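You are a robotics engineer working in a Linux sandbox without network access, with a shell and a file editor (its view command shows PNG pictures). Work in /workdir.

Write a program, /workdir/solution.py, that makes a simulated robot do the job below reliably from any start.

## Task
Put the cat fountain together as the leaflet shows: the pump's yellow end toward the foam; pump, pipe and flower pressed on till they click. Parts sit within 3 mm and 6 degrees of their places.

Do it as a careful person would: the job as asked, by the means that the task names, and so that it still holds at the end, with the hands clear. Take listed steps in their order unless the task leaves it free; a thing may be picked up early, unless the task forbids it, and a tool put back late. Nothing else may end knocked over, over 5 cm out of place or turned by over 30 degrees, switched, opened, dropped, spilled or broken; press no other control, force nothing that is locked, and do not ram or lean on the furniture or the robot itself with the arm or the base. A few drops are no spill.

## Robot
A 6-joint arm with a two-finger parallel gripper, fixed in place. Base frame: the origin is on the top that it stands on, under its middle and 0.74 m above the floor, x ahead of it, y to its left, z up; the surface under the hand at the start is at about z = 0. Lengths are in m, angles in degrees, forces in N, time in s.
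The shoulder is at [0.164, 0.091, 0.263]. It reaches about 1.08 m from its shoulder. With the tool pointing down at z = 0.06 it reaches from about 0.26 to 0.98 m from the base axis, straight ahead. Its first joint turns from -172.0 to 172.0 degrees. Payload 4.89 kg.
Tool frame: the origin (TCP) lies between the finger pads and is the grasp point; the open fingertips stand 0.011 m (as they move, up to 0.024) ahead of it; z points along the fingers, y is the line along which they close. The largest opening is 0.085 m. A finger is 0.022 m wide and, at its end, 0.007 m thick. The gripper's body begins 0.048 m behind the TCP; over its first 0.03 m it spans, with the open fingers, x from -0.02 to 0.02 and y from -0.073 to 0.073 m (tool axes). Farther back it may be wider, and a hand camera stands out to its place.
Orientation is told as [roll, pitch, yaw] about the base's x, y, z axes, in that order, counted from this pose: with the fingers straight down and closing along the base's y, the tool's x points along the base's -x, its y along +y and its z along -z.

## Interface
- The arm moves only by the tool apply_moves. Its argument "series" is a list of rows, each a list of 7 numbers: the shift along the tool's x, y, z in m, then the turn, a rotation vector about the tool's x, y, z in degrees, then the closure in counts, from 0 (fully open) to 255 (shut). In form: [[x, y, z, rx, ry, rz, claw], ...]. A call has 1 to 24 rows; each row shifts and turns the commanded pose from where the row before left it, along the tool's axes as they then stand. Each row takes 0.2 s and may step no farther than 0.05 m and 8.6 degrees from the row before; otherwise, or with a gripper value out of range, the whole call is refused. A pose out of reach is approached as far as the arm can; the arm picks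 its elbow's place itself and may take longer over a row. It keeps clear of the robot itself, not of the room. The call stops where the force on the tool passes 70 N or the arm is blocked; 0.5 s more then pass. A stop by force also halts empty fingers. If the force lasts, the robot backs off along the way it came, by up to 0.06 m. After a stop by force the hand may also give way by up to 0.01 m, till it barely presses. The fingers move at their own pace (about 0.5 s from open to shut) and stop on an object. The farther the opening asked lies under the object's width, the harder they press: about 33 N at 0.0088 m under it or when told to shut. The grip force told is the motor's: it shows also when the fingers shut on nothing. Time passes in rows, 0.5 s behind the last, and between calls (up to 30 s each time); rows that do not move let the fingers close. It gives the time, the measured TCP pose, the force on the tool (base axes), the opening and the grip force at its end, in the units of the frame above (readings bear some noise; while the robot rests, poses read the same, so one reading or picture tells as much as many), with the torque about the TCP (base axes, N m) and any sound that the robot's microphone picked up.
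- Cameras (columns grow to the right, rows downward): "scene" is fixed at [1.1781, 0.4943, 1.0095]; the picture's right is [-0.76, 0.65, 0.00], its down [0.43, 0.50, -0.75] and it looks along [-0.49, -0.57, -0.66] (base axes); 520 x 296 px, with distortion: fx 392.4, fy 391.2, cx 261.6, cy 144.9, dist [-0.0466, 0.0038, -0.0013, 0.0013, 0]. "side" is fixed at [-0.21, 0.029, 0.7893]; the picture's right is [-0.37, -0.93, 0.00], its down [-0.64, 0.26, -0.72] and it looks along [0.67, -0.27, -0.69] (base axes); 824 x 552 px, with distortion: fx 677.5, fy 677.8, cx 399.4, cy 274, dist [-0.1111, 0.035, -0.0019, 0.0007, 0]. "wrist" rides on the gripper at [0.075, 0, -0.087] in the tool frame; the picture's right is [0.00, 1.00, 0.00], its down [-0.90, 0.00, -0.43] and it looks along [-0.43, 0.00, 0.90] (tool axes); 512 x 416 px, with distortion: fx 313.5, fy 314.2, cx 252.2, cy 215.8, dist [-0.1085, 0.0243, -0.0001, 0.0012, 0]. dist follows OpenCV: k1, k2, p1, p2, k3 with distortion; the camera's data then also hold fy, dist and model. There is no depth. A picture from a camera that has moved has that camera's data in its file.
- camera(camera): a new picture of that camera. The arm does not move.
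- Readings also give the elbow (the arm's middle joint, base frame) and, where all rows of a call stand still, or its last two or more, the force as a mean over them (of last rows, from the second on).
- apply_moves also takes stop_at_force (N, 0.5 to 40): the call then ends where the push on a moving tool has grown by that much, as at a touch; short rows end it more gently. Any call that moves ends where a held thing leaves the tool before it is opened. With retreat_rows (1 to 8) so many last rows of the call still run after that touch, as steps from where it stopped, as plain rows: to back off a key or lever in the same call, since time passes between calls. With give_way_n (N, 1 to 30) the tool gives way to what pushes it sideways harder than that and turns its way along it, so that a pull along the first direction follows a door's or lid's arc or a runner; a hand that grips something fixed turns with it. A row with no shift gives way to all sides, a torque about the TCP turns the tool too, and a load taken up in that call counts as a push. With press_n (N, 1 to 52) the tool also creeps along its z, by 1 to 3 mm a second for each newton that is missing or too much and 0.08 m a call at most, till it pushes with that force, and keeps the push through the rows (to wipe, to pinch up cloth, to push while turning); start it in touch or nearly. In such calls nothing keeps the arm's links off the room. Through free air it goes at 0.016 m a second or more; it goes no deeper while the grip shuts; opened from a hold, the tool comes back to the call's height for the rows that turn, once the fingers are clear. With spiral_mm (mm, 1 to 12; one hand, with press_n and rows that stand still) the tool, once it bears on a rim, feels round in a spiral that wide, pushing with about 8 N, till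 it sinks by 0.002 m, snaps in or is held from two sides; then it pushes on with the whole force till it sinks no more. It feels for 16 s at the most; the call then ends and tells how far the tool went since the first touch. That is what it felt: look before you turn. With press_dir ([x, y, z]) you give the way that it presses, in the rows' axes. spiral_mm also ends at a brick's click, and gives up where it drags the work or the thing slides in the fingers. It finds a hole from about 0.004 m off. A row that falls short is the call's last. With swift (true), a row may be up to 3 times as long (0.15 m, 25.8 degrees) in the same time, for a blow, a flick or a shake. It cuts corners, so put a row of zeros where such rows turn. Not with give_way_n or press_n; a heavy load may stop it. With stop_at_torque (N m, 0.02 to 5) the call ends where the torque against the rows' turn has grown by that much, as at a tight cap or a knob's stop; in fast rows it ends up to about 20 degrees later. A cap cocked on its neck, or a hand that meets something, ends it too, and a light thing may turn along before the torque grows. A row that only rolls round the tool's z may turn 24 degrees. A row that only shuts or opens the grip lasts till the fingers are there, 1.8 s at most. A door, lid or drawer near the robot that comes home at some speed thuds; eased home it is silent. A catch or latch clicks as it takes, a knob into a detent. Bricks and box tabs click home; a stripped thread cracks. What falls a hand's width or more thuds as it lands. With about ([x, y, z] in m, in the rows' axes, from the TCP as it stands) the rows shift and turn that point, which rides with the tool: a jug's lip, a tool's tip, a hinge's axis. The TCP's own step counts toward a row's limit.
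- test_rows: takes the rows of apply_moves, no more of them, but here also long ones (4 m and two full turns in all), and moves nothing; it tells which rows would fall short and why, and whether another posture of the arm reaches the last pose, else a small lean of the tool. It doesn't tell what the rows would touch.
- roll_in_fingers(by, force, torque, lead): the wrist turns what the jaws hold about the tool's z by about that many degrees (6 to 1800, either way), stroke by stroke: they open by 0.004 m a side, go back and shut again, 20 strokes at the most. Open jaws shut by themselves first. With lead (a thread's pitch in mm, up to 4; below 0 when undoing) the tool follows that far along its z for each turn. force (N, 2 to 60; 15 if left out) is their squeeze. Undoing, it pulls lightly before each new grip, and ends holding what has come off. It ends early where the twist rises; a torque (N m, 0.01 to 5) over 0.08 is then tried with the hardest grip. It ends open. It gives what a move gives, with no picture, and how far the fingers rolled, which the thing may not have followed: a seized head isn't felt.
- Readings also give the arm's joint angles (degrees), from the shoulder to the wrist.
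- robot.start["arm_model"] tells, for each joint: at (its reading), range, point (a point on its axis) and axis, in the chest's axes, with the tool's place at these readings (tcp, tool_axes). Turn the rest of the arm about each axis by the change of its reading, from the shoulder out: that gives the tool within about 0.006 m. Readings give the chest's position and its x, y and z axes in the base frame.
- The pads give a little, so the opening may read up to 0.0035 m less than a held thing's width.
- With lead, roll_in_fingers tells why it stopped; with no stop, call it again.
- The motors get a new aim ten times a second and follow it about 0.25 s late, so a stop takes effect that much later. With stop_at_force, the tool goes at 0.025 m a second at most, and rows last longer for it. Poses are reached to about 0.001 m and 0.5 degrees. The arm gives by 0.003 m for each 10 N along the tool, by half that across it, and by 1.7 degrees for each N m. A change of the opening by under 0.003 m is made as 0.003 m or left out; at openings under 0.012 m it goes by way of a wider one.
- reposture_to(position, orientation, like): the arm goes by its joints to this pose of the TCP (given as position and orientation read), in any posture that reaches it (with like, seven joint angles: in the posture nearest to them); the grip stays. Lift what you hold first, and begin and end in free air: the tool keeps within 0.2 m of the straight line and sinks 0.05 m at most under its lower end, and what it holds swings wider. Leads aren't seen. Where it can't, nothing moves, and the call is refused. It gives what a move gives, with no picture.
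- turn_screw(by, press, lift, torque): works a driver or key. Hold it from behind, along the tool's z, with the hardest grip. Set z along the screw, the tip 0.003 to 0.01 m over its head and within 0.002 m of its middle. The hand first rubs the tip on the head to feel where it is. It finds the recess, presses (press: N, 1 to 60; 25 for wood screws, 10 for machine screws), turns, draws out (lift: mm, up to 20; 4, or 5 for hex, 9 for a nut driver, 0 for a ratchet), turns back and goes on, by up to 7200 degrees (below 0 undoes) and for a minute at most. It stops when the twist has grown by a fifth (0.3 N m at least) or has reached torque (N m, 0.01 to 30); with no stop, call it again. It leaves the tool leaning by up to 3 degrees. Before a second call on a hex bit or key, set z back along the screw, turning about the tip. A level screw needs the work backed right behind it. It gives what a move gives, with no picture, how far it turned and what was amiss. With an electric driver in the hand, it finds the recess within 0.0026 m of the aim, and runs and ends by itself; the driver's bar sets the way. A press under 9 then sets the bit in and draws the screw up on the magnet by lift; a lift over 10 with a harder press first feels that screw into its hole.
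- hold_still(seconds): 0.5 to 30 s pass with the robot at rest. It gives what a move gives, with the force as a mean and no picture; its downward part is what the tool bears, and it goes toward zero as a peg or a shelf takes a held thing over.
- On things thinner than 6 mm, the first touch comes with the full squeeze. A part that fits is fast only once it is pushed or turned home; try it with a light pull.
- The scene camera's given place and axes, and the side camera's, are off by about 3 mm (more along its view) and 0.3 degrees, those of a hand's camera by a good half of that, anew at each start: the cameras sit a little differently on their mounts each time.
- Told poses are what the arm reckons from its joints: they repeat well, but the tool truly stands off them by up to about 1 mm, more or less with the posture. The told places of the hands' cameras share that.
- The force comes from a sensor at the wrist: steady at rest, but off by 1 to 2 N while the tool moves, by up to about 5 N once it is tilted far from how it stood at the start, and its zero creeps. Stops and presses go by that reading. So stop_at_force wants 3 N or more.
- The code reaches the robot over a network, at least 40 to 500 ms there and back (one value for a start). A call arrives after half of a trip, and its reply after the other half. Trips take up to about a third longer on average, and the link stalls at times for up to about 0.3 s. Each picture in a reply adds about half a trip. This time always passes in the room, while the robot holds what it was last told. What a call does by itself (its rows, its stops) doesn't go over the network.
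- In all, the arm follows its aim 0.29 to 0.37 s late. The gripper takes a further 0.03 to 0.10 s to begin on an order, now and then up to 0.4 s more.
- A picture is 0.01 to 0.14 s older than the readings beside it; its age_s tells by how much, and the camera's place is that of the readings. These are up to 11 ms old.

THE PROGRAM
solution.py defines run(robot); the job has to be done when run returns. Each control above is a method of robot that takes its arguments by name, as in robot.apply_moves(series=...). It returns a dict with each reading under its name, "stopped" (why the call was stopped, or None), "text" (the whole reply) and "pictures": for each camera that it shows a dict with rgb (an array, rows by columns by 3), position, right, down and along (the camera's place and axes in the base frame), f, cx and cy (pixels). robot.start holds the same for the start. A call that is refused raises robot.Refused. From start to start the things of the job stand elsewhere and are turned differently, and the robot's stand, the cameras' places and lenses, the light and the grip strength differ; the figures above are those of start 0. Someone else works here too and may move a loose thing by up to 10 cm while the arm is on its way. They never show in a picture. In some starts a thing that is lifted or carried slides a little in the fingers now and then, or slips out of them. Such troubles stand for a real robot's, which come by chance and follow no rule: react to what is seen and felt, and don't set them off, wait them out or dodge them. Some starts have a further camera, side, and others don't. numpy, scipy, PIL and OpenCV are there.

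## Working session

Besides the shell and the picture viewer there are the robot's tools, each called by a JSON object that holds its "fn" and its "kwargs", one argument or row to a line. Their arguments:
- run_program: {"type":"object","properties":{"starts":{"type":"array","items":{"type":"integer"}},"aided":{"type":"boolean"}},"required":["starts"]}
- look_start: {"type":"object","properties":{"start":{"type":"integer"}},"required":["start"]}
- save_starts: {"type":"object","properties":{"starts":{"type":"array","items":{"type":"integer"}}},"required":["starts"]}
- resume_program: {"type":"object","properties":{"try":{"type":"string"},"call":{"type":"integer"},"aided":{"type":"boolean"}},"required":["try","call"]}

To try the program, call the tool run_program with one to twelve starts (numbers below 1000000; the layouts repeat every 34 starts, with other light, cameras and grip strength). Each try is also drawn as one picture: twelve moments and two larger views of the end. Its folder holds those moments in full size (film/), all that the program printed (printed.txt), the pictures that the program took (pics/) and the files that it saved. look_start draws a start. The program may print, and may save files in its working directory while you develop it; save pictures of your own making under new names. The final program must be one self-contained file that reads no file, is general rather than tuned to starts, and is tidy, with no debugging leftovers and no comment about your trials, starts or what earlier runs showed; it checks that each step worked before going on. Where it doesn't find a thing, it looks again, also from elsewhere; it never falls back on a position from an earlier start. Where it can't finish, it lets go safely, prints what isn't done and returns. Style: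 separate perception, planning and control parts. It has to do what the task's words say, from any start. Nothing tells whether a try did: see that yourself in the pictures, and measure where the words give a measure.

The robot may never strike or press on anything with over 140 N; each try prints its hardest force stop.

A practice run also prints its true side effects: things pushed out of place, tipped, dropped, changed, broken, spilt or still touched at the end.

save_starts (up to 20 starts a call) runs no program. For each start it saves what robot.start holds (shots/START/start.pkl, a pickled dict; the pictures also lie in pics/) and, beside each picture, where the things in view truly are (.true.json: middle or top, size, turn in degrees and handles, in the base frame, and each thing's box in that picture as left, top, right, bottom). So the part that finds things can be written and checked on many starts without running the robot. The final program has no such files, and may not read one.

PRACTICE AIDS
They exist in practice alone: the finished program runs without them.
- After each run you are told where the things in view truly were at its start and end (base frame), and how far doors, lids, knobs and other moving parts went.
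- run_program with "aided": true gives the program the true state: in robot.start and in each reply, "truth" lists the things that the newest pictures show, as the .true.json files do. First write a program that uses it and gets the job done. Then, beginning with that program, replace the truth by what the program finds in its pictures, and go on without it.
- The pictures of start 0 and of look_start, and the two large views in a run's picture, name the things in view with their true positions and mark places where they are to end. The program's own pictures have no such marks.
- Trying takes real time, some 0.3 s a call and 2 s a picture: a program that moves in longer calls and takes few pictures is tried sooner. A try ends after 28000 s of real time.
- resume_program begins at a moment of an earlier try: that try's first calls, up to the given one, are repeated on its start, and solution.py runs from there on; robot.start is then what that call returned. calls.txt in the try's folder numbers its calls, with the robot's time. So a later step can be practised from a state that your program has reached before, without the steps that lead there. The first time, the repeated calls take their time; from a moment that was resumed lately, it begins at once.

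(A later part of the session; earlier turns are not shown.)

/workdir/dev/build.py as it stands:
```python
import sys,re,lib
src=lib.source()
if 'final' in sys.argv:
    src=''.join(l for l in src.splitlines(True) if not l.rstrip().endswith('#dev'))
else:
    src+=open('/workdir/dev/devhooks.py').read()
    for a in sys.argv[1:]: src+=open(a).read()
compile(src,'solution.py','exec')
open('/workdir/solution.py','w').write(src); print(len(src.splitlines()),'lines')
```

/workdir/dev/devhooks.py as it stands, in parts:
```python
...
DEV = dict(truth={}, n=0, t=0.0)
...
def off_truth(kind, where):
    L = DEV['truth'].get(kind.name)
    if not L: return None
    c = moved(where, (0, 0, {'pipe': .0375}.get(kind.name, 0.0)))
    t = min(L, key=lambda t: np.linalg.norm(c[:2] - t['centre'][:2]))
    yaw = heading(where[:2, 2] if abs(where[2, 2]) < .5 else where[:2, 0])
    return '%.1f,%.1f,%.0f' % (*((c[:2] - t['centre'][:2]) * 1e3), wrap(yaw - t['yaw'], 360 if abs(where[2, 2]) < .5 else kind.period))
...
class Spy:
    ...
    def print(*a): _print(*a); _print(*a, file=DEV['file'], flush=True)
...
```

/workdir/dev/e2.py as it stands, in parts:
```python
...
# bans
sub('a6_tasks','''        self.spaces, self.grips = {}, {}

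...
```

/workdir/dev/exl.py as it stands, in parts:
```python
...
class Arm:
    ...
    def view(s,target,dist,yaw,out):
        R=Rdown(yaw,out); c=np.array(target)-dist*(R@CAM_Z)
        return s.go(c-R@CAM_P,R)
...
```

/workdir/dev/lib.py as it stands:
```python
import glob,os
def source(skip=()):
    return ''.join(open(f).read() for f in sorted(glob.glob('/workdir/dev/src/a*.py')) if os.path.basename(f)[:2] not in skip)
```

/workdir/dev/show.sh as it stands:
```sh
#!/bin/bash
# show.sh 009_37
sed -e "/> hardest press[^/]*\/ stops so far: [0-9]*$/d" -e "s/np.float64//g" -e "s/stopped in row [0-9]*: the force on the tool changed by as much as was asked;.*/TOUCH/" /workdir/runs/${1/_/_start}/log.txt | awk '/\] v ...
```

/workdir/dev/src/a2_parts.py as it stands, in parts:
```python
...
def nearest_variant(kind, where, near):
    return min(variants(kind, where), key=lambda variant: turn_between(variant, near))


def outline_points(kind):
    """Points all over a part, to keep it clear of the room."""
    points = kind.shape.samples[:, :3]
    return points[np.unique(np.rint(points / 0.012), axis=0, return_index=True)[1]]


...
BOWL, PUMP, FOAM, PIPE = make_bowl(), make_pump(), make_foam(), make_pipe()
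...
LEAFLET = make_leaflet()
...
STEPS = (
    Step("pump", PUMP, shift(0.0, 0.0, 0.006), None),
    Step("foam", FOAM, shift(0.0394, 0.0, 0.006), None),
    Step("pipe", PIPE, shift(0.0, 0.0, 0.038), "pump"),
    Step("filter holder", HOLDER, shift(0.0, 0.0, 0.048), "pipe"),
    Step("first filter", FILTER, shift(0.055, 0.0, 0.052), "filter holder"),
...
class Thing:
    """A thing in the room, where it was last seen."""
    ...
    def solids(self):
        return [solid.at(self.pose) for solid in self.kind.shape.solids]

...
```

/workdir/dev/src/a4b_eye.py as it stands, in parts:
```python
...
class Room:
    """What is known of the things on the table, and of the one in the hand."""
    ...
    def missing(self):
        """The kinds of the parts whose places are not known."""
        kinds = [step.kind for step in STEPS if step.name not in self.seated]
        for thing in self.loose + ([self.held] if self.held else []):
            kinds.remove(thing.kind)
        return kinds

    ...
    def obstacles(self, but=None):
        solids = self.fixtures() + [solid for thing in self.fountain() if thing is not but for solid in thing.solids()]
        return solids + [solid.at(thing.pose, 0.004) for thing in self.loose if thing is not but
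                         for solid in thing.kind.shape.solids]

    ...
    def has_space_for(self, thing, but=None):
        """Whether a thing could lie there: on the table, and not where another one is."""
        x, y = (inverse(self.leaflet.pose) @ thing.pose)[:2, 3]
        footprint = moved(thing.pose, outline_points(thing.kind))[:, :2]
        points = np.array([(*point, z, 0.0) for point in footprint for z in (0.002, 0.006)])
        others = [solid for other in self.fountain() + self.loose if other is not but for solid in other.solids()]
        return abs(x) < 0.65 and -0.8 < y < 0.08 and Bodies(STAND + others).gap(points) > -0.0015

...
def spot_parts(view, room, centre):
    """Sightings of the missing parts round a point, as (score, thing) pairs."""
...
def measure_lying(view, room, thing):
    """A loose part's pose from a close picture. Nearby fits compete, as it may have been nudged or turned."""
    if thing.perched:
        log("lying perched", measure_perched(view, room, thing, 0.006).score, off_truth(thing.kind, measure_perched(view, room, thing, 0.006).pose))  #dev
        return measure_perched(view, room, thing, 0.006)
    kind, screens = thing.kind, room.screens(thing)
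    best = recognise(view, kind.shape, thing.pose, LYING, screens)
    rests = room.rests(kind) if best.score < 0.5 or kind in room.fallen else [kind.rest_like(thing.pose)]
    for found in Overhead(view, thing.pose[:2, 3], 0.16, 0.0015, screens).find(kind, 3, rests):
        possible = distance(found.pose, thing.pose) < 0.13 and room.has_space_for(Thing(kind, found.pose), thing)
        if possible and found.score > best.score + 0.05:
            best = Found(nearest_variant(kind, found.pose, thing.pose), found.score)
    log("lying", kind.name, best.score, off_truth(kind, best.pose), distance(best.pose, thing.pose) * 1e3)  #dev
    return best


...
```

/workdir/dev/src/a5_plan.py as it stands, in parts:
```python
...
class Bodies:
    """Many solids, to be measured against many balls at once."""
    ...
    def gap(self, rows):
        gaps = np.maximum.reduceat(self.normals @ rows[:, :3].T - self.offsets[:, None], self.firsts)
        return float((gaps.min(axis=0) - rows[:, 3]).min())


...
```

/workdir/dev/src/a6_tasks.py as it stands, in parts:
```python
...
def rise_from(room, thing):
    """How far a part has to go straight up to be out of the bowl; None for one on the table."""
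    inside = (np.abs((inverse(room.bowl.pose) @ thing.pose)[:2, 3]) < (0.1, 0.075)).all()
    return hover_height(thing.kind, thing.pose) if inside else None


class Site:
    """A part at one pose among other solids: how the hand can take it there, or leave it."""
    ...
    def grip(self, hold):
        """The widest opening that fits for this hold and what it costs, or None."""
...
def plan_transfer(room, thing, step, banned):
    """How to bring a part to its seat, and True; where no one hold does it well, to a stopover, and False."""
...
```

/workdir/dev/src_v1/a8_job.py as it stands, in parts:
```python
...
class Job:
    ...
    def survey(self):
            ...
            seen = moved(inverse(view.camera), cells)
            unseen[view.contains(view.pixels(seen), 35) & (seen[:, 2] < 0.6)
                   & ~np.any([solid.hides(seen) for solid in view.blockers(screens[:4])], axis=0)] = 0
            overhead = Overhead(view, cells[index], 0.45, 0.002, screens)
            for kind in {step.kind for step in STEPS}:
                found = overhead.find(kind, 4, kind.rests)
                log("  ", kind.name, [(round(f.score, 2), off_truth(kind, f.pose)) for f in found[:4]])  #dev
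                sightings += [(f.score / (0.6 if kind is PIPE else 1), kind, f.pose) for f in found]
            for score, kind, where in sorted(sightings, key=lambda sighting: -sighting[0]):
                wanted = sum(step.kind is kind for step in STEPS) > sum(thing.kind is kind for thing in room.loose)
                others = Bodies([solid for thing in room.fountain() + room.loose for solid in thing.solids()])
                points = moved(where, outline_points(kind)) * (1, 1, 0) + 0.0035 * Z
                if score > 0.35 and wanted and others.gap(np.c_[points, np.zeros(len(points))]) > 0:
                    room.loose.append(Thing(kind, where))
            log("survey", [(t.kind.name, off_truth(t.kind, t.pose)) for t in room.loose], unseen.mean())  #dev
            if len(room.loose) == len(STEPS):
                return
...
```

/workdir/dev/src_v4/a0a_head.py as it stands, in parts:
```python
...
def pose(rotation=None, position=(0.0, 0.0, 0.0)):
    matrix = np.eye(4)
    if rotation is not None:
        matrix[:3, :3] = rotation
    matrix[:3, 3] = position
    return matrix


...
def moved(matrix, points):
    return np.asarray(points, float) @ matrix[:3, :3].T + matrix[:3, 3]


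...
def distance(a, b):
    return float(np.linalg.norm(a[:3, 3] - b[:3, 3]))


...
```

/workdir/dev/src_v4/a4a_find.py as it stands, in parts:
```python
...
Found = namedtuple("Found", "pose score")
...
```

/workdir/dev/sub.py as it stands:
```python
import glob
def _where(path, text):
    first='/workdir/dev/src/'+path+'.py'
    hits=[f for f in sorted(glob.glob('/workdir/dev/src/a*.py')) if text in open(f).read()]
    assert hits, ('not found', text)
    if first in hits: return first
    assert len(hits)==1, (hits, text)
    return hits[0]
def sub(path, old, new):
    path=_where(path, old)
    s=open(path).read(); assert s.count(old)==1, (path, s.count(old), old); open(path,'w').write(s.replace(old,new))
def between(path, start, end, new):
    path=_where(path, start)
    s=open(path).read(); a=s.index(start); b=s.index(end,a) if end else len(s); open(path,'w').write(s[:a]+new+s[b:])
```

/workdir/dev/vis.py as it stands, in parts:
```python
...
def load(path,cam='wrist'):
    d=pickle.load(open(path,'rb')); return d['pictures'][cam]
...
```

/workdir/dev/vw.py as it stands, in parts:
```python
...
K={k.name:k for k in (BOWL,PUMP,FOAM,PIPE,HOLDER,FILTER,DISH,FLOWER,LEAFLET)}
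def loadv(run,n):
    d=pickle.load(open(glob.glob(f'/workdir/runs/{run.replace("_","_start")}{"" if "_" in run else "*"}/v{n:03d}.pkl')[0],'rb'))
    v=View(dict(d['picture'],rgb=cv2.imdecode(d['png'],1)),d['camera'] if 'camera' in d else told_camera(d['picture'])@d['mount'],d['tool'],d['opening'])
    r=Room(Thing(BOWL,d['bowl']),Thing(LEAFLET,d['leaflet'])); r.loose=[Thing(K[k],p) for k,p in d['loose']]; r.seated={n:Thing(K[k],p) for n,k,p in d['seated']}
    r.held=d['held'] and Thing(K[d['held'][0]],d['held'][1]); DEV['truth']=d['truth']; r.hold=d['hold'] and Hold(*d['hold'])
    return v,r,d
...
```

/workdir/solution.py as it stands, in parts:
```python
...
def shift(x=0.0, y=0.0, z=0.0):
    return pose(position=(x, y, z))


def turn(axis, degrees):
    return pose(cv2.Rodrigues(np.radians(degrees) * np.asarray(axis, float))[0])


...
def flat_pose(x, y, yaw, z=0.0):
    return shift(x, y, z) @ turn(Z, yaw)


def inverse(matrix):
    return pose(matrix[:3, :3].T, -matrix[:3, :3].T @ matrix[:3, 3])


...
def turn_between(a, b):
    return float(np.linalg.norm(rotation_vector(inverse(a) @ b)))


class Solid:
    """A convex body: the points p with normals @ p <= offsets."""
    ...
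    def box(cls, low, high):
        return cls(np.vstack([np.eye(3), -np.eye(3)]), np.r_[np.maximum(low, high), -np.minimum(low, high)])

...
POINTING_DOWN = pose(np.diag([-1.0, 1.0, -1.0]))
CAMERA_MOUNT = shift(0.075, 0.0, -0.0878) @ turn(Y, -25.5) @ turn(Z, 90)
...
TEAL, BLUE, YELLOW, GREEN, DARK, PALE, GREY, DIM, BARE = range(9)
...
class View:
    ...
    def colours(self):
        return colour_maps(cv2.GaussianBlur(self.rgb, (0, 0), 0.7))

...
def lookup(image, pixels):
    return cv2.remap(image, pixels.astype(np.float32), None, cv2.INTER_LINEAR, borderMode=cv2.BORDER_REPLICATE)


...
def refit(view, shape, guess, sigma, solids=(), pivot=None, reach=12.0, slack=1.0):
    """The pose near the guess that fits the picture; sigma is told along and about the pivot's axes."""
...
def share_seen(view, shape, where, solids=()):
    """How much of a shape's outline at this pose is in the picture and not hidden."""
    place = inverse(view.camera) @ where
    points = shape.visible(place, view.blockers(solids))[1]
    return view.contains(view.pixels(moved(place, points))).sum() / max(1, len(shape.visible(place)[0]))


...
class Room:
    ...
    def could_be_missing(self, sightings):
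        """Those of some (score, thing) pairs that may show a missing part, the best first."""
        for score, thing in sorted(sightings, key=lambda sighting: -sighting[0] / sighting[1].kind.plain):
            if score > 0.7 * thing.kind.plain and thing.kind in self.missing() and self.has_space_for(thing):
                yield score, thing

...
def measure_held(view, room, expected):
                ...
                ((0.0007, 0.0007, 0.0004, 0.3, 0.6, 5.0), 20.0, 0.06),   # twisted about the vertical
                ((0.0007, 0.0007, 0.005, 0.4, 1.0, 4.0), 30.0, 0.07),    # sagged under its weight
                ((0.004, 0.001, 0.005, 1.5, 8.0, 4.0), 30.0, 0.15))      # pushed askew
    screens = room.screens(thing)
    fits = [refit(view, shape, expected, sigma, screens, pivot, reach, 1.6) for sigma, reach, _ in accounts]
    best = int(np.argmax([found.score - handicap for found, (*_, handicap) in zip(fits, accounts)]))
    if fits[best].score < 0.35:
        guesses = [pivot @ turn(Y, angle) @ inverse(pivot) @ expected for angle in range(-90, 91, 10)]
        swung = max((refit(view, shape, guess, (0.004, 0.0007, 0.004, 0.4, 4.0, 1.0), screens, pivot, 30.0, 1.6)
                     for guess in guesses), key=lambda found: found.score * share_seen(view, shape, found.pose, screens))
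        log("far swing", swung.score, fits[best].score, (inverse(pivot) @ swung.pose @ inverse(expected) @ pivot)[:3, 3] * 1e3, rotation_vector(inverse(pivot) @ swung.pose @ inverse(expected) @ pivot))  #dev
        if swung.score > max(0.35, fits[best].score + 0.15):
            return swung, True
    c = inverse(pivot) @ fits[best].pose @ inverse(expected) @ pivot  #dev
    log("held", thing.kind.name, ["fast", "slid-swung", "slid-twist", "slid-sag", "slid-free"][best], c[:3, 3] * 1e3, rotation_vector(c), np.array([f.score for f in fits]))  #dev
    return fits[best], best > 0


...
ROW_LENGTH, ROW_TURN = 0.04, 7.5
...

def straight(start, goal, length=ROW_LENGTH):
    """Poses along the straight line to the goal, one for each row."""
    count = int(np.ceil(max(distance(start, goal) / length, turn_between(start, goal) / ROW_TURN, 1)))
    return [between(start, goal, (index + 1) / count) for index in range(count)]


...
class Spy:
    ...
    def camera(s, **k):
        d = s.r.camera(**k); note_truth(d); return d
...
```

```bash
cd /workdir/dev; cat t_admit.py; cat > t_noway.py <<'EOF'
import vw,sys; vw.log=lambda *a:None
from vw import *
v,r,d=loadv(sys.argv[1],int(sys.argv[2])); kind=K[sys.argv[3]]
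step=[s for s in STEPS if s.name not in r.seated][0]
th=min([t for t in r.loose if t.kind is kind],key=lambda t:distance(t.pose,v.tool))
old=th.pose; th.pose=measure_lying(v,r,th).pose
print(old[:3,3],th.pose[:3,3],th.pose[:3,2],[(t.kind.name,t.pose[:2,3].round(3)) for t in r.loose])
for b in (0.012,0.007):
    r.berth=b
    src=Site(kind,th.pose,r.obstacles(th),rise_from(r,th))
    tr,direct=plan_transfer(r,th,step,[])
    print(b,sum(bool(src.grip(h)) for h in kind.holds),tr and tr.cost,direct, rise_from(r,th))
EOF
python3 t_noway.py 025_61 31 pipe; ./show.sh 023_69 | grep -B6 -A6 "no way" | cut -c1-200
```

```text
import sys,glob,json; A=sys.argv; sys.argv=['x']
exec(open('/workdir/dev/vw.py').read().split("if __name__")[0])
def log(*a): pass
seen=set()
for path in sorted(sum((glob.glob('/workdir/runs/'+p.replace('_','_start')+'*') for p in A[1:]),[]),reverse=True):
    run=path.split('/')[-1].replace('_start','_'); st=run.split('_')[1]
    if st in seen or not glob.glob(path+'/v008.pkl'): continue
    seen.add(st); truth={}; views=[]
    try:
      for n in range(1,20):
        v,r,d=loadv(run,n)
        if 'search' in d['label']: views.append((v,r,d))
        elif views: break
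        for k,x in d['truth'].items(): truth[k]=truth.get(k,[])+x
    except Exception as e: print(run,'skip',e); continue
    r=loadv(run,n)[1]; r.seated={}; r.held=None; S=[]; DEV['truth']=truth
    for v,_,d in views[:8]:
        r.loose=[]; c=v.camera; S+=spot_parts(v,r,c[:3,3]+c[:3,2]*(0.03-c[2,3])/c[2,2])
    def err(t):
        o=off_truth(t.kind,t.pose); o=list(map(float,o.split(','))) if o else [999,0,0]
        return 0 if np.hypot(*o[:2])<8 and abs(o[2])<25 else 1 if np.hypot(*o[:2])<45 else 2
    r.loose=[]; r.admit(S); got=list(r.loose); s=''
    for k in (PUMP,FOAM,PIPE,HOLDER,FILTER,DISH,FLOWER):
        r.loose=[t for t in got if t.kind is not k and err(t)==0]
        b=[max([sc for sc,t in S if t.kind is k and err(t)==e and r.has_space_for(t)],default=0) for e in (0,1,2)]
        s+=f' {k.name[:4]} {b[0]:.2f} {b[1]:.2f} {b[2]:.2f}|'.replace('0.','.')
    print(run,len(views),s,[t.kind.name for t in got if err(t)],flush=True)
[ 0.4  -0.76  0.01] [ 0.34 -0.71  0.01] [ 0.69 -0.72 -0.05] [('flower', array([ 0.46, -0.71])), ('filter', array([ 0.35, -0.54])), ('pipe', array([ 0.34, -0.71])), ('filter', array([ 0.3 , -0.91])), ('holder', array([ 0.12, -0.68])), ('dish', array([ 0.52, -0.16]))]
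0.012 0 None True None
0.007 0 None True None
v42 [319] fountain [-0.06  0.09 -0.02  0.43] 0.57 1197 -0.4,1.5,0
[319] CHECK first filter [ 1.94 -0.65  0.  ] [ 0.    0.   -0.16] 0.8 [ 1.98 -0.79 -0.32] [-0.63 -0.12 -0.18] 0.8 False
[319] PLAN second filter True 0.66 15.0 15.0
v43 [323] lying filter 0.78 -0.1,0.6,0 1.1
v44 [326] lying filter 0.72 -0.3,0.3,-0 89.48
second filter: the part has been moved
second filter: there is no way to take the part there
v45 [333] spot [('filter', 0.73, '-0.0,0.4,-0')]
[333] missing [] True
[333] PLAN second filter True 0.77 5.0 5.0
v46 [339] lying filter 0.8 0.3,-0.2,-0 0.69
v47 [342] lying filter 0.79 -0.2,-0.3,-0 0.56
[349] gripped 0.04 0.04 43.6
```

```bash
cd /workdir/dev; cat >> t_noway.py <<'EOF'
np.set_printoptions(precision=4); print(old,th.pose,sep='\n')
print([(t.kind.name,round(Bodies(t.solids()).gap(np.c_[moved(th.pose,outline_points(kind)),np.zeros(len(outline_points(kind)))])*1e3)) for t in r.loose+[r.bowl,r.leaflet]])
EOF
python3 t_noway.py 025_61 31 pipe;python3 t_noway.py 023_69 44 filter
```

```text
[ 0.4  -0.76  0.01] [ 0.34 -0.71  0.01] [ 0.69 -0.72 -0.05] [('flower', array([ 0.46, -0.71])), ('filter', array([ 0.35, -0.54])), ('pipe', array([ 0.34, -0.71])), ('filter', array([ 0.3 , -0.91])), ('holder', array([ 0.12, -0.68])), ('dish', array([ 0.52, -0.16]))]
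0.012 0 None True None
0.007 0 None True None
[[ 0.0342 -0.6591 -0.7513  0.3952]
 [-0.0299 -0.7521  0.6584 -0.7641]
 [-0.999  -0.     -0.0454  0.0123]
 [ 0.      0.      0.      1.    ]]
[[ 0.7247  0.0313  0.6883  0.3419]
 [ 0.689  -0.0329 -0.724  -0.7125]
 [ 0.      0.999  -0.0454  0.0123]
 [ 0.      0.      0.      1.    ]]
[('flower', 56), ('filter', 144), ('pipe', -9), ('filter', 127), ('holder', 116), ('dish', 458), ('bowl', 229), ('leaflet', 194)]
[ 0.53 -0.89 -0.  ] [ 0.56 -0.8   0.  ] [-0.  0.  1.] [('flower', array([ 0.25, -0.78])), ('filter', array([ 0.56, -0.8 ])), ('dish', array([ 0.24, -0.31]))]
0.012 0 None True None
0.007 28 0.7709466402799975 True None
[[ 0.7646 -0.6445 -0.0002  0.5339]
 [ 0.6445  0.7646 -0.     -0.8874]
 [ 0.0001 -0.0001  1.     -0.    ]
 [ 0.      0.      0.      1.    ]]
[[ 0.7205 -0.6934 -0.0004  0.5597]
 [ 0.6934  0.7205  0.0004 -0.8017]
 [ 0.     -0.0006  1.      0.0002]
 [ 0.      0.      0.      1.    ]]
[('flower', 238), ('filter', -1), ('dish', 414), ('bowl', 169), ('leaflet', 23)]
```

```bash
cd /workdir/dev; cat > e3.py <<'EOF'
from sub import *
sub('a4b_eye','''            best = Found(nearest_variant(kind, found.pose, thing.pose), found.score)
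''','''            upright = abs(found.pose[2, 2]) > 0.99
            best = found._replace(pose=nearest_variant(kind, found.pose, thing.pose)) if upright else found
''')
EOF
python3 e3.py; cat > t_sight.py <<'EOF'
import sys,glob,json,os; A=sys.argv; sys.argv=['x']
exec(open('/workdir/dev/vw.py').read().split("if __name__")[0])
def log(*a): pass
os.makedirs('sight',exist_ok=True)
paths=sorted(sum((glob.glob('/workdir/runs/'+p.replace('_','_start')+'*') for p in A[2:]),[]),reverse=True)
for path in paths[int(A[1])::2]:
    run=path.split('/')[-1].replace('_start','_')
    if not glob.glob(path+'/v008.pkl'): continue
    truth={}; views=[]
    try:
      for n in range(1,30):
        v,r,d=loadv(run,n)
        if 'search' in d['label']: views.append((v,r,d))
        elif views: break
        for k,x in d['truth'].items(): truth[k]=truth.get(k,[])+x
    except Exception as e: print(run,'skip',e); continue
    r=loadv(run,n)[1]; r.seated={}; r.held=None; S=[]; DEV['truth']=truth
    def err(t):
        o=off_truth(t.kind,t.pose); o=list(map(float,o.split(','))) if o else [999,0,0]
        return 0 if np.hypot(*o[:2])<8 and abs(o[2])<25 else 1 if np.hypot(*o[:2])<45 else 2
    for v,_,d in views[:9]:
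        r.loose=[]; c=v.camera; S.append([(float(s),t.kind.name,t.pose,err(t)) for s,t in spot_parts(v,r,c[:3,3]+c[:3,2]*(0.03-c[2,3])/c[2,2])])
    pickle.dump((r.bowl.pose,r.leaflet.pose,S),open(f'sight/{run}.pkl','wb')); print(run,len(S),flush=True)
EOF
ls ../runs | tr '\n' ' '; (python3 t_sight.py 0 019 020 021 022 023 025 > s0.txt 2>&1 &); python3 t_sight.py 1 019 020 021 022 023 025 >s1.txt 2>&1; sleep 20; cat s0.txt s1.txt | tr '\n' ' '
```

```text
002_start1 004_start3 005_start31 006_start17 007_start17 008_start36 009_start37 009_start38 009_start39 009_start40 010_start37 010_start40 010_start55 011_start34 011_start35 011_start41 011_start42 011_start43 011_start44 012_start42 013_start42 014_start42 015_start34 015_start35 015_start42 015_start44 015_start45 015_start46 015_start47 015_start48 016_start47 017_start45 018_start42 018_start47 018_start49 018_start50 018_start52 018_start53 018_start54 018_start56 018_start57 018_start58 018_start59 018_start60 019_start47 020_start42 020_start49 020_start50 020_start52 020_start53 020_start54 020_start56 020_start57 020_start58 020_start59 020_start60 021_start60 022_start58 022_start60 023_start61 023_start62 023_start63 023_start64 023_start65 023_start66 023_start67 023_start68 023_start69 023_start70 023_start71 023_start72 024_start61 025_start61 025_start68 025_68 9 023_72 3 023_70 3 023_68 9 023_66 4 023_64 3 023_62 3 022_60 9 021_60 6 020_59 9 020_57 4 020_54 4 020_52 3 020_49 3 019_47 6 025_61 9 023_71 5 023_69 7 023_67 9 023_65 9 023_63 2 023_61 9 022_58 5 020_60 9 020_58 4 020_56 2 020_53 3 020_50 3 020_42 5 
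```

```bash
cd /workdir/dev; cat > t_order.py <<'EOF'
import sys,glob,json,os; A=sys.argv; sys.argv=['x']
exec(open('/workdir/dev/vw.py').read().split("if __name__")[0])
keys={'ratio':lambda s,t:s/t.kind.plain,'abs':lambda s,t:s,'margin':lambda s,t:s-t.kind.plain}
res={k:[] for k in keys}
for f in sorted(glob.glob('sight/*.pkl')):
    b,l,S=pickle.load(open(f,'rb'))
    for name,key in keys.items():
        r=Room(Thing(BOWL,b),Thing(LEAFLET,l)); acc=[]; out=None
        for i,s in enumerate(S):
            for sc,k,p,e in s:
                t=Thing(K[k],p); t.err=e; acc.append((sc,t))
            r.loose=[]
            for sc,t in sorted(acc,key=lambda x:-key(*x)):
                if sc>t.kind.plain+.13 and t.kind in r.missing() and r.has_space_for(t): r.loose.append(t); t.sc=sc
            if not r.missing(): break
        res[name].append(f"{i+1}{'' if not r.missing() else '?'+','.join(k.name for k in r.missing())} "+' '.join(f'{t.kind.name}:{t.err}:{t.sc:.2f}' for t in r.loose if t.err))
    print(f[6:-4],*[f'{res[k][-1]:35}' for k in keys])
EOF
python3 t_order.py
```

```text
019_47 3                                   3                                   3                                  
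020_42 5?pump                              5?pump                              5?pump                             
020_49 3                                   3                                   3                                  
020_50 3?holder                            3?holder                            3?holder                           
020_52 3                                   3                                   3                                  
020_53 3?dish                              3?dish                              3?dish                             
020_54 4                                   4                                   4                                  
020_56 2?dish                              2?dish                              2?dish                             
020_57 4?flower                            4?flower                            4?flower                           
020_58 4?pipe                              4?pipe                              4?pipe                             
020_59 6                                   6                                   6                                  
020_60 5                                   5                                   5                                  
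021_60 6                                   6                                   6                                  
022_58 5                                   5                                   5                                  
022_60 5                                   5                                   5                                  
023_61 9?dish                              9?dish                              9?dish                             
023_62 3                                   3                                   3                                  
023_63 2                                   2                                   2                                  
023_64 3                                   3                                   3                                  
023_65 9?pipe                              9?pipe                              9?pipe                             
023_66 4                                   4                                   4                                  
023_67 9?pipe                              9?pipe                              9?pipe                             
023_68 9?pipe                              9?pipe                              9?pipe                             
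023_69 7                                   7                                   7                                  
023_70 3                                   3                                   3                                  
023_71 5                                   5                                   5                                  
023_72 3                                   3                                   3                                  
025_61 9?holder pipe:2:0.38                9 pipe:1:0.37                       9 pipe:1:0.37                      
025_68 9?pipe                              9?pipe                              9?pipe                             
```

```bash
cd /workdir/dev; cat > e4.py <<'EOF'
from sub import *
sub('a4b_eye','''key=lambda sighting: -sighting[0] / sighting[1].kind.plain):''','''key=lambda sighting: -sighting[0]):''')
EOF
python3 e4.py; python3 build.py final; awk 'length>120{print FILENAME": "FNR": "length": "$0}' ../solution.py | cut -c1-190; cat src/a1_shapes.py; python3 - <<'EOF'
import re,ast
s=open('/workdir/solution.py').read()
t=ast.parse(s)
names=set()
for n in ast.walk(t):
    if isinstance(n,(ast.FunctionDef,ast.ClassDef)): names.add(n.name)
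    elif isinstance(n,ast.Name) and isinstance(n.ctx,ast.Store): names.add(n.id)
    elif isinstance(n,ast.Attribute) and isinstance(n.ctx,ast.Store): names.add(n.attr)
    elif isinstance(n,ast.arg): names.add(n.arg)
    elif isinstance(n,ast.alias): names.add(n.asname or n.name)
print([n for n in names if len(re.findall(r'\b'+n+r'\b',s))<2])
EOF
python3 build.py
```

```text
2164 lines
../solution.py: 178: 127:         solids.append(Solid.box((-0.0125, side * (inner - 0.0003), tip - 0.04), (0.0125, side * (inner + 0.014), tip + 0.001)))
../solution.py: 707: 121:             teal = np.max([lookup(view.colours[TEAL], line + beyond * across[:, None]) for beyond in (2.5, 4.0)], axis=0)
../solution.py: 1105: 121:                      for guess in guesses), key=lambda found: found.score * share_seen(view, shape, found.pose, screens))
../solution.py: 1282: 121:         rows = 8 * max(max(distance(a, b) / ROW_LENGTH, turn_between(a, b) / ROW_TURN) for a, b in zip(rough, rough[1:]))
../solution.py: 1502: 121:     """The tool's pose over the bowl. A part as wide as the bowl is held aside, lest it hide the bowl from the camera."""
../solution.py: 1545: 125:         option = flat_pose(*point[:2], yaw, point[2]) @ turn(Y, lean) @ POINTING_DOWN @ inverse(CAMERA_MOUNT @ shift(z=span))
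# ======================================================================================
# Part models
# ======================================================================================

SIDES = np.array([X, -X, Y, -Y, Z, -Z])
DARKER, EITHER, LIGHTER = -1.0, 0.0, 1.0
TEAL, BLUE, YELLOW, GREEN, DARK, PALE, GREY, DIM, BARE = range(9)


def rounded_rectangle(x0, x1, y0, y1, radius=0.0):
    """Corner points, anticlockwise."""
    corners = ((x1, y1, -1, -1), (x0, y1, 1, -1), (x0, y0, 1, 1), (x1, y0, -1, 1))
    points = []
    for quarter, (x, y, sx, sy) in enumerate(corners):
        for angle in np.radians(90 * quarter + np.linspace(0, 90, 4 if radius else 1)):
            points.append((x + radius * (sx + np.cos(angle)), y + radius * (sy + np.sin(angle))))
    return np.array(points)


def circle(radius, count=28):
    angles = np.arange(count) * 2 * np.pi / count
    return np.reshape(radius, (-1, 1)) / np.cos(np.pi / count) * np.c_[np.cos(angles), np.sin(angles)]


class Shape:
    """The edges and colours that a thing shows in a picture, and the solids that it fills.

    An edge sample is directed and has the thing on its left. It shows while its left
    face is turned to the camera and its right face away (a zero normal sets no
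    condition). A rounded edge shows one radius farther to the right. The bowl's outer
    edges have no teal beyond them, which tells them from the highlights on its rim.
    """

    def __init__(self, spacing=0.002, turned=False):
        self.spacing = spacing
        self.turned = turned  # it looks alike from all sides, and has soft edges
        self.samples = np.zeros((0, 16))
        self.solids = []
        self.spots = []

    def edge(self, start, end, left=(0, 0, 0), right=(0, 0, 0), radius=0.0, tone=EITHER, weight=1.0, ends_teal=False):
        if not weight:
            return
        start, end = np.asarray(start, float), np.asarray(end, float)
        length = np.linalg.norm(end - start)
        count = max(1, round(length / self.spacing))
        points = start + np.outer((np.arange(count) + 0.5) / count, end - start)
        weight *= min(1.0, length / self.spacing)
        common = np.r_[unit(end - start), left, right, radius, tone, weight, ends_teal]
        self.samples = np.vstack([self.samples, np.c_[points, np.tile(common, (count, 1))]])

    def mark(self, outline, z, facing=1, **look):
        """An outline on a face that looks up, or with a facing of -1 down."""
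        for a, b in zip(outline, np.roll(outline, -facing, axis=0)):
            self.edge((*a, z), (*b, z), left=facing * Z, **look)

    def prism(self, outline, bottom, top, foot=0.5, **look):
        """The silhouette of an upright prism; foot weighs its lower edge, often in shadow."""
        sides = unit(np.roll(outline, -1, axis=0) - outline)
        normals = np.c_[sides[:, 1], -sides[:, 0], np.zeros(len(sides))]
        low = dict(look, weight=foot * look.get("weight", 1.0))
        for a, b, normal, before in zip(outline, np.roll(outline, -1, axis=0), normals,
                                        np.roll(normals, 1, axis=0)):
            self.edge((*a, top), (*b, top), Z, normal, **look)
            self.edge((*b, top), (*a, top), normal, Z, **look)
            self.edge((*a, bottom), (*b, bottom), normal, -Z, **low)
            self.edge((*b, bottom), (*a, bottom), -Z, normal, **low)
            if top - bottom > 0.004:
                self.edge((*a, bottom), (*a, top), before, normal, **look)
                self.edge((*a, top), (*a, bottom), normal, before, **look)

    def block(self, low, high, radius, **look):
        """A box with rounded edges."""
        (x0, y0, z0), (x1, y1, z1) = np.add(low, radius), np.subtract(high, radius)
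        self.prism(rounded_rectangle(x0, x1, y0, y1), z0, z1, radius=radius, **look)
        self.solids.append(Solid.box(low, high))

    def cylinder(self, radius, bottom, top, ends=(1.0, 1.0), crease=0.0, **look):
        """A cylinder about z; ends weighs its lower and upper rims, and crease their near halves."""
        self.edge((0, 0, bottom), (0, 0, top), radius=radius, **look)
        self.edge((0, 0, top), (0, 0, bottom), radius=radius, **look)
        rim = circle(radius)
        for a, b in zip(rim, np.roll(rim, -1, axis=0)):
            normal = unit(np.r_[a + b, 0.0])
            for z, end, weight in ((bottom, -Z, ends[0]), (top, Z, ends[1])):
                rim_look = dict(look, weight=weight * look.get("weight", 1.0))
                first, second = ((*a, z), (*b, z)) if end[2] > 0 else ((*b, z), (*a, z))
                self.edge(first, second, end, normal, **rim_look)
                self.edge(second, first, normal, end, **rim_look)
                self.edge(first, second, end, -normal, weight=weight * crease)
        self.solids.append(Solid.drum(radius, bottom, top))

    def slots(self, middle, half_length, half_width, count, z):
        """Two rows of dark slots, a centimetre apart, on both sides of the middle."""
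        for x, y in itertools.product((-middle, middle), (np.arange(count) - count // 2) * 0.01):
            self.mark(rounded_rectangle(x - half_length, x + half_length, y - half_width, y + half_width),
                      z, tone=DARKER, weight=0.6)

    def paint(self, colour, *grids, up=SIDES):
        """A patch that has to show this colour while one of these sides is up, as grids of xs, ys and zs."""
        self.spots.append((colour, np.array([point for grid in grids for point in itertools.product(*grid)]), up))

    def patches(self, where):
        top = SIDES[np.argmax(SIDES @ where[2, :3])]
        return [(colour, points) for colour, points, sides in self.spots if np.max(np.dot(sides, top)) > 0.5]

    def visible(self, place, blockers=()):
        """The samples that show with the shape at this place in the camera's frame."""
        samples = self.samples
        towards = unit(inverse(place)[:3, 3] - samples[:, :3])
        left, right = samples[:, 6:9], samples[:, 9:12]
        shows = (((left * towards).sum(axis=1) > 0) | ~left.any(axis=1)) & ((right * towards).sum(axis=1) <= 0)
        outward = np.cross(samples[:, 3:6], towards)
        shows &= np.linalg.norm(outward, axis=1) > 0.2
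        points = samples[:, :3] + samples[:, 12:13] * unit(outward)
        seen = moved(place, points)
        shows &= seen[:, 2] > 0.02
        for solid in [own.at(place, -0.0015) for own in self.solids] + list(blockers):
            shows[shows] = ~solid.hides(seen[shows])
        return np.flatnonzero(shows), points[shows]


['run']
2234 lines
```

```bash
cd /workdir/dev; cat > e5.py <<'EOF'
from sub import *
sub('a0b_hand','''        solids.append(Solid.box((-0.0125, side * (inner - 0.0003), tip - 0.04), (0.0125, side * (inner + 0.014), tip + 0.001)))
''','''        solids.append(Solid.box((-0.0125, side * (inner - 0.0003), tip - 0.04),
                                (0.0125, side * (inner + 0.014), tip + 0.001)))
''')
sub('a3_fit','''            teal = np.max([lookup(view.colours[TEAL], line + beyond * across[:, None]) for beyond in (2.5, 4.0)], axis=0)
''','''            teal = np.maximum(*(lookup(view.colours[TEAL], line + beyond * across[:, None]) for beyond in (2.5, 4.0)))
''')
sub('a4b_eye','''        swung = max((refit(view, shape, guess, (0.004, 0.0007, 0.004, 0.4, 4.0, 1.0), screens, pivot, 30.0, 1.6)
                     for guess in guesses), key=lambda found: found.score * share_seen(view, shape, found.pose, screens))
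''','''        sigma = (0.004, 0.0007, 0.004, 0.4, 4.0, 1.0)
        swung = max((refit(view, shape, guess, sigma, screens, pivot, 30.0, 1.6) for guess in guesses),
                    key=lambda found: found.score * share_seen(view, shape, found.pose, screens))
''')
sub('a5_plan','''        rows = 8 * max(max(distance(a, b) / ROW_LENGTH, turn_between(a, b) / ROW_TURN) for a, b in zip(rough, rough[1:]))
''','''        rows = 8 * max(rows_between(a, b) for a, b in zip(rough, rough[1:]))
''')
sub('a5_plan','''def straight(start, goal, length=ROW_LENGTH):
    """Poses along the straight line to the goal, one for each row."""
    count = int(np.ceil(max(distance(start, goal) / length, turn_between(start, goal) / ROW_TURN, 1)))
''','''def rows_between(start, goal, length=ROW_LENGTH):
    return max(distance(start, goal) / length, turn_between(start, goal) / ROW_TURN)


def straight(start, goal, length=ROW_LENGTH):
    """Poses along the straight line to the goal, one for each row."""
    count = max(1, int(np.ceil(rows_between(start, goal, length))))
''')
sub('a6_tasks','''"""The tool's pose over the bowl. A part as wide as the bowl is held aside, lest it hide the bowl from the camera."""''',
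'''"""The tool's pose over the bowl. A part as wide as the bowl is held aside, so that the bowl still shows."""''')
sub('a6_tasks','''        option = flat_pose(*point[:2], yaw, point[2]) @ turn(Y, lean) @ POINTING_DOWN @ inverse(CAMERA_MOUNT @ shift(z=span))
''','''        gaze = flat_pose(*point[:2], yaw, point[2]) @ turn(Y, lean) @ POINTING_DOWN
        option = gaze @ inverse(CAMERA_MOUNT @ shift(z=span))
''')
EOF
python3 e5.py; python3 build.py final; awk 'length>120' ../solution.py; python3 build.py; python3 t_noway.py 025_61 31 pipe | head -3
```

```text
2171 lines
2241 lines
[ 0.4  -0.76  0.01] [ 0.34 -0.71  0.01] [ 0.69 -0.72 -0.05] [('flower', array([ 0.46, -0.71])), ('filter', array([ 0.35, -0.54])), ('pipe', array([ 0.34, -0.71])), ('filter', array([ 0.3 , -0.91])), ('holder', array([ 0.12, -0.68])), ('dish', array([ 0.52, -0.16]))]
0.012 126 0.039326983057275396 False None
0.007 126 0.039326983057275396 False None
```

{"fn": "run_program", "kwargs": {
  "starts": [73],
  "aided": true
}}

```text
start 73: the program ran to its end; ended at 398 s after 217 calls; force stops 0; side effects: none; picture: runs/026_start73/film.png
truly, at the start (base frame, m): fountain bowl middle [0.147, 0.562, 0.035], turned 28.0 degrees; foam strainer middle [0.343, 0.911, 0.014], turned -75.0 degrees; filter holder middle [0.299, 0.224, 0.015], turned -75.0 degrees; carbon filter middle [0.467, 0.352, 0.008], turned 11.0 degrees; carbon filter middle [0.478, 0.164, 0.008], turned 71.0 degrees; drinking dish middle [0.406, 0.648, 0.017], turned 120.0 degrees; fountain pump middle [0.264, 0.846, 0.02], turned 56.0 degrees; riser pipe middle [0.127, 0.231, 0.011], turned 74.0 degrees; flower spout middle [0.375, 0.059, 0.014], turned -155.0 degrees
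truly, at the end (base frame, m): fountain bowl middle [0.146, 0.562, 0.035], turned 28.0 degrees; foam strainer middle [0.182, 0.581, 0.02], turned 28.0 degrees; filter holder middle [0.147, 0.563, 0.063], turned 28.0 degrees; carbon filter middle [0.195, 0.589, 0.06], turned 28.0 degrees; carbon filter middle [0.1, 0.536, 0.06], turned -152.0 degrees; drinking dish middle [0.147, 0.561, 0.081], turned -152.0 degrees; fountain pump middle [0.146, 0.562, 0.026], turned 29.0 degrees; riser pipe middle [0.146, 0.562, 0.076], turned -108.0 degrees; flower spout middle [0.146, 0.562, 0.118], turned -92.0 degrees
The fountain is put together.
```

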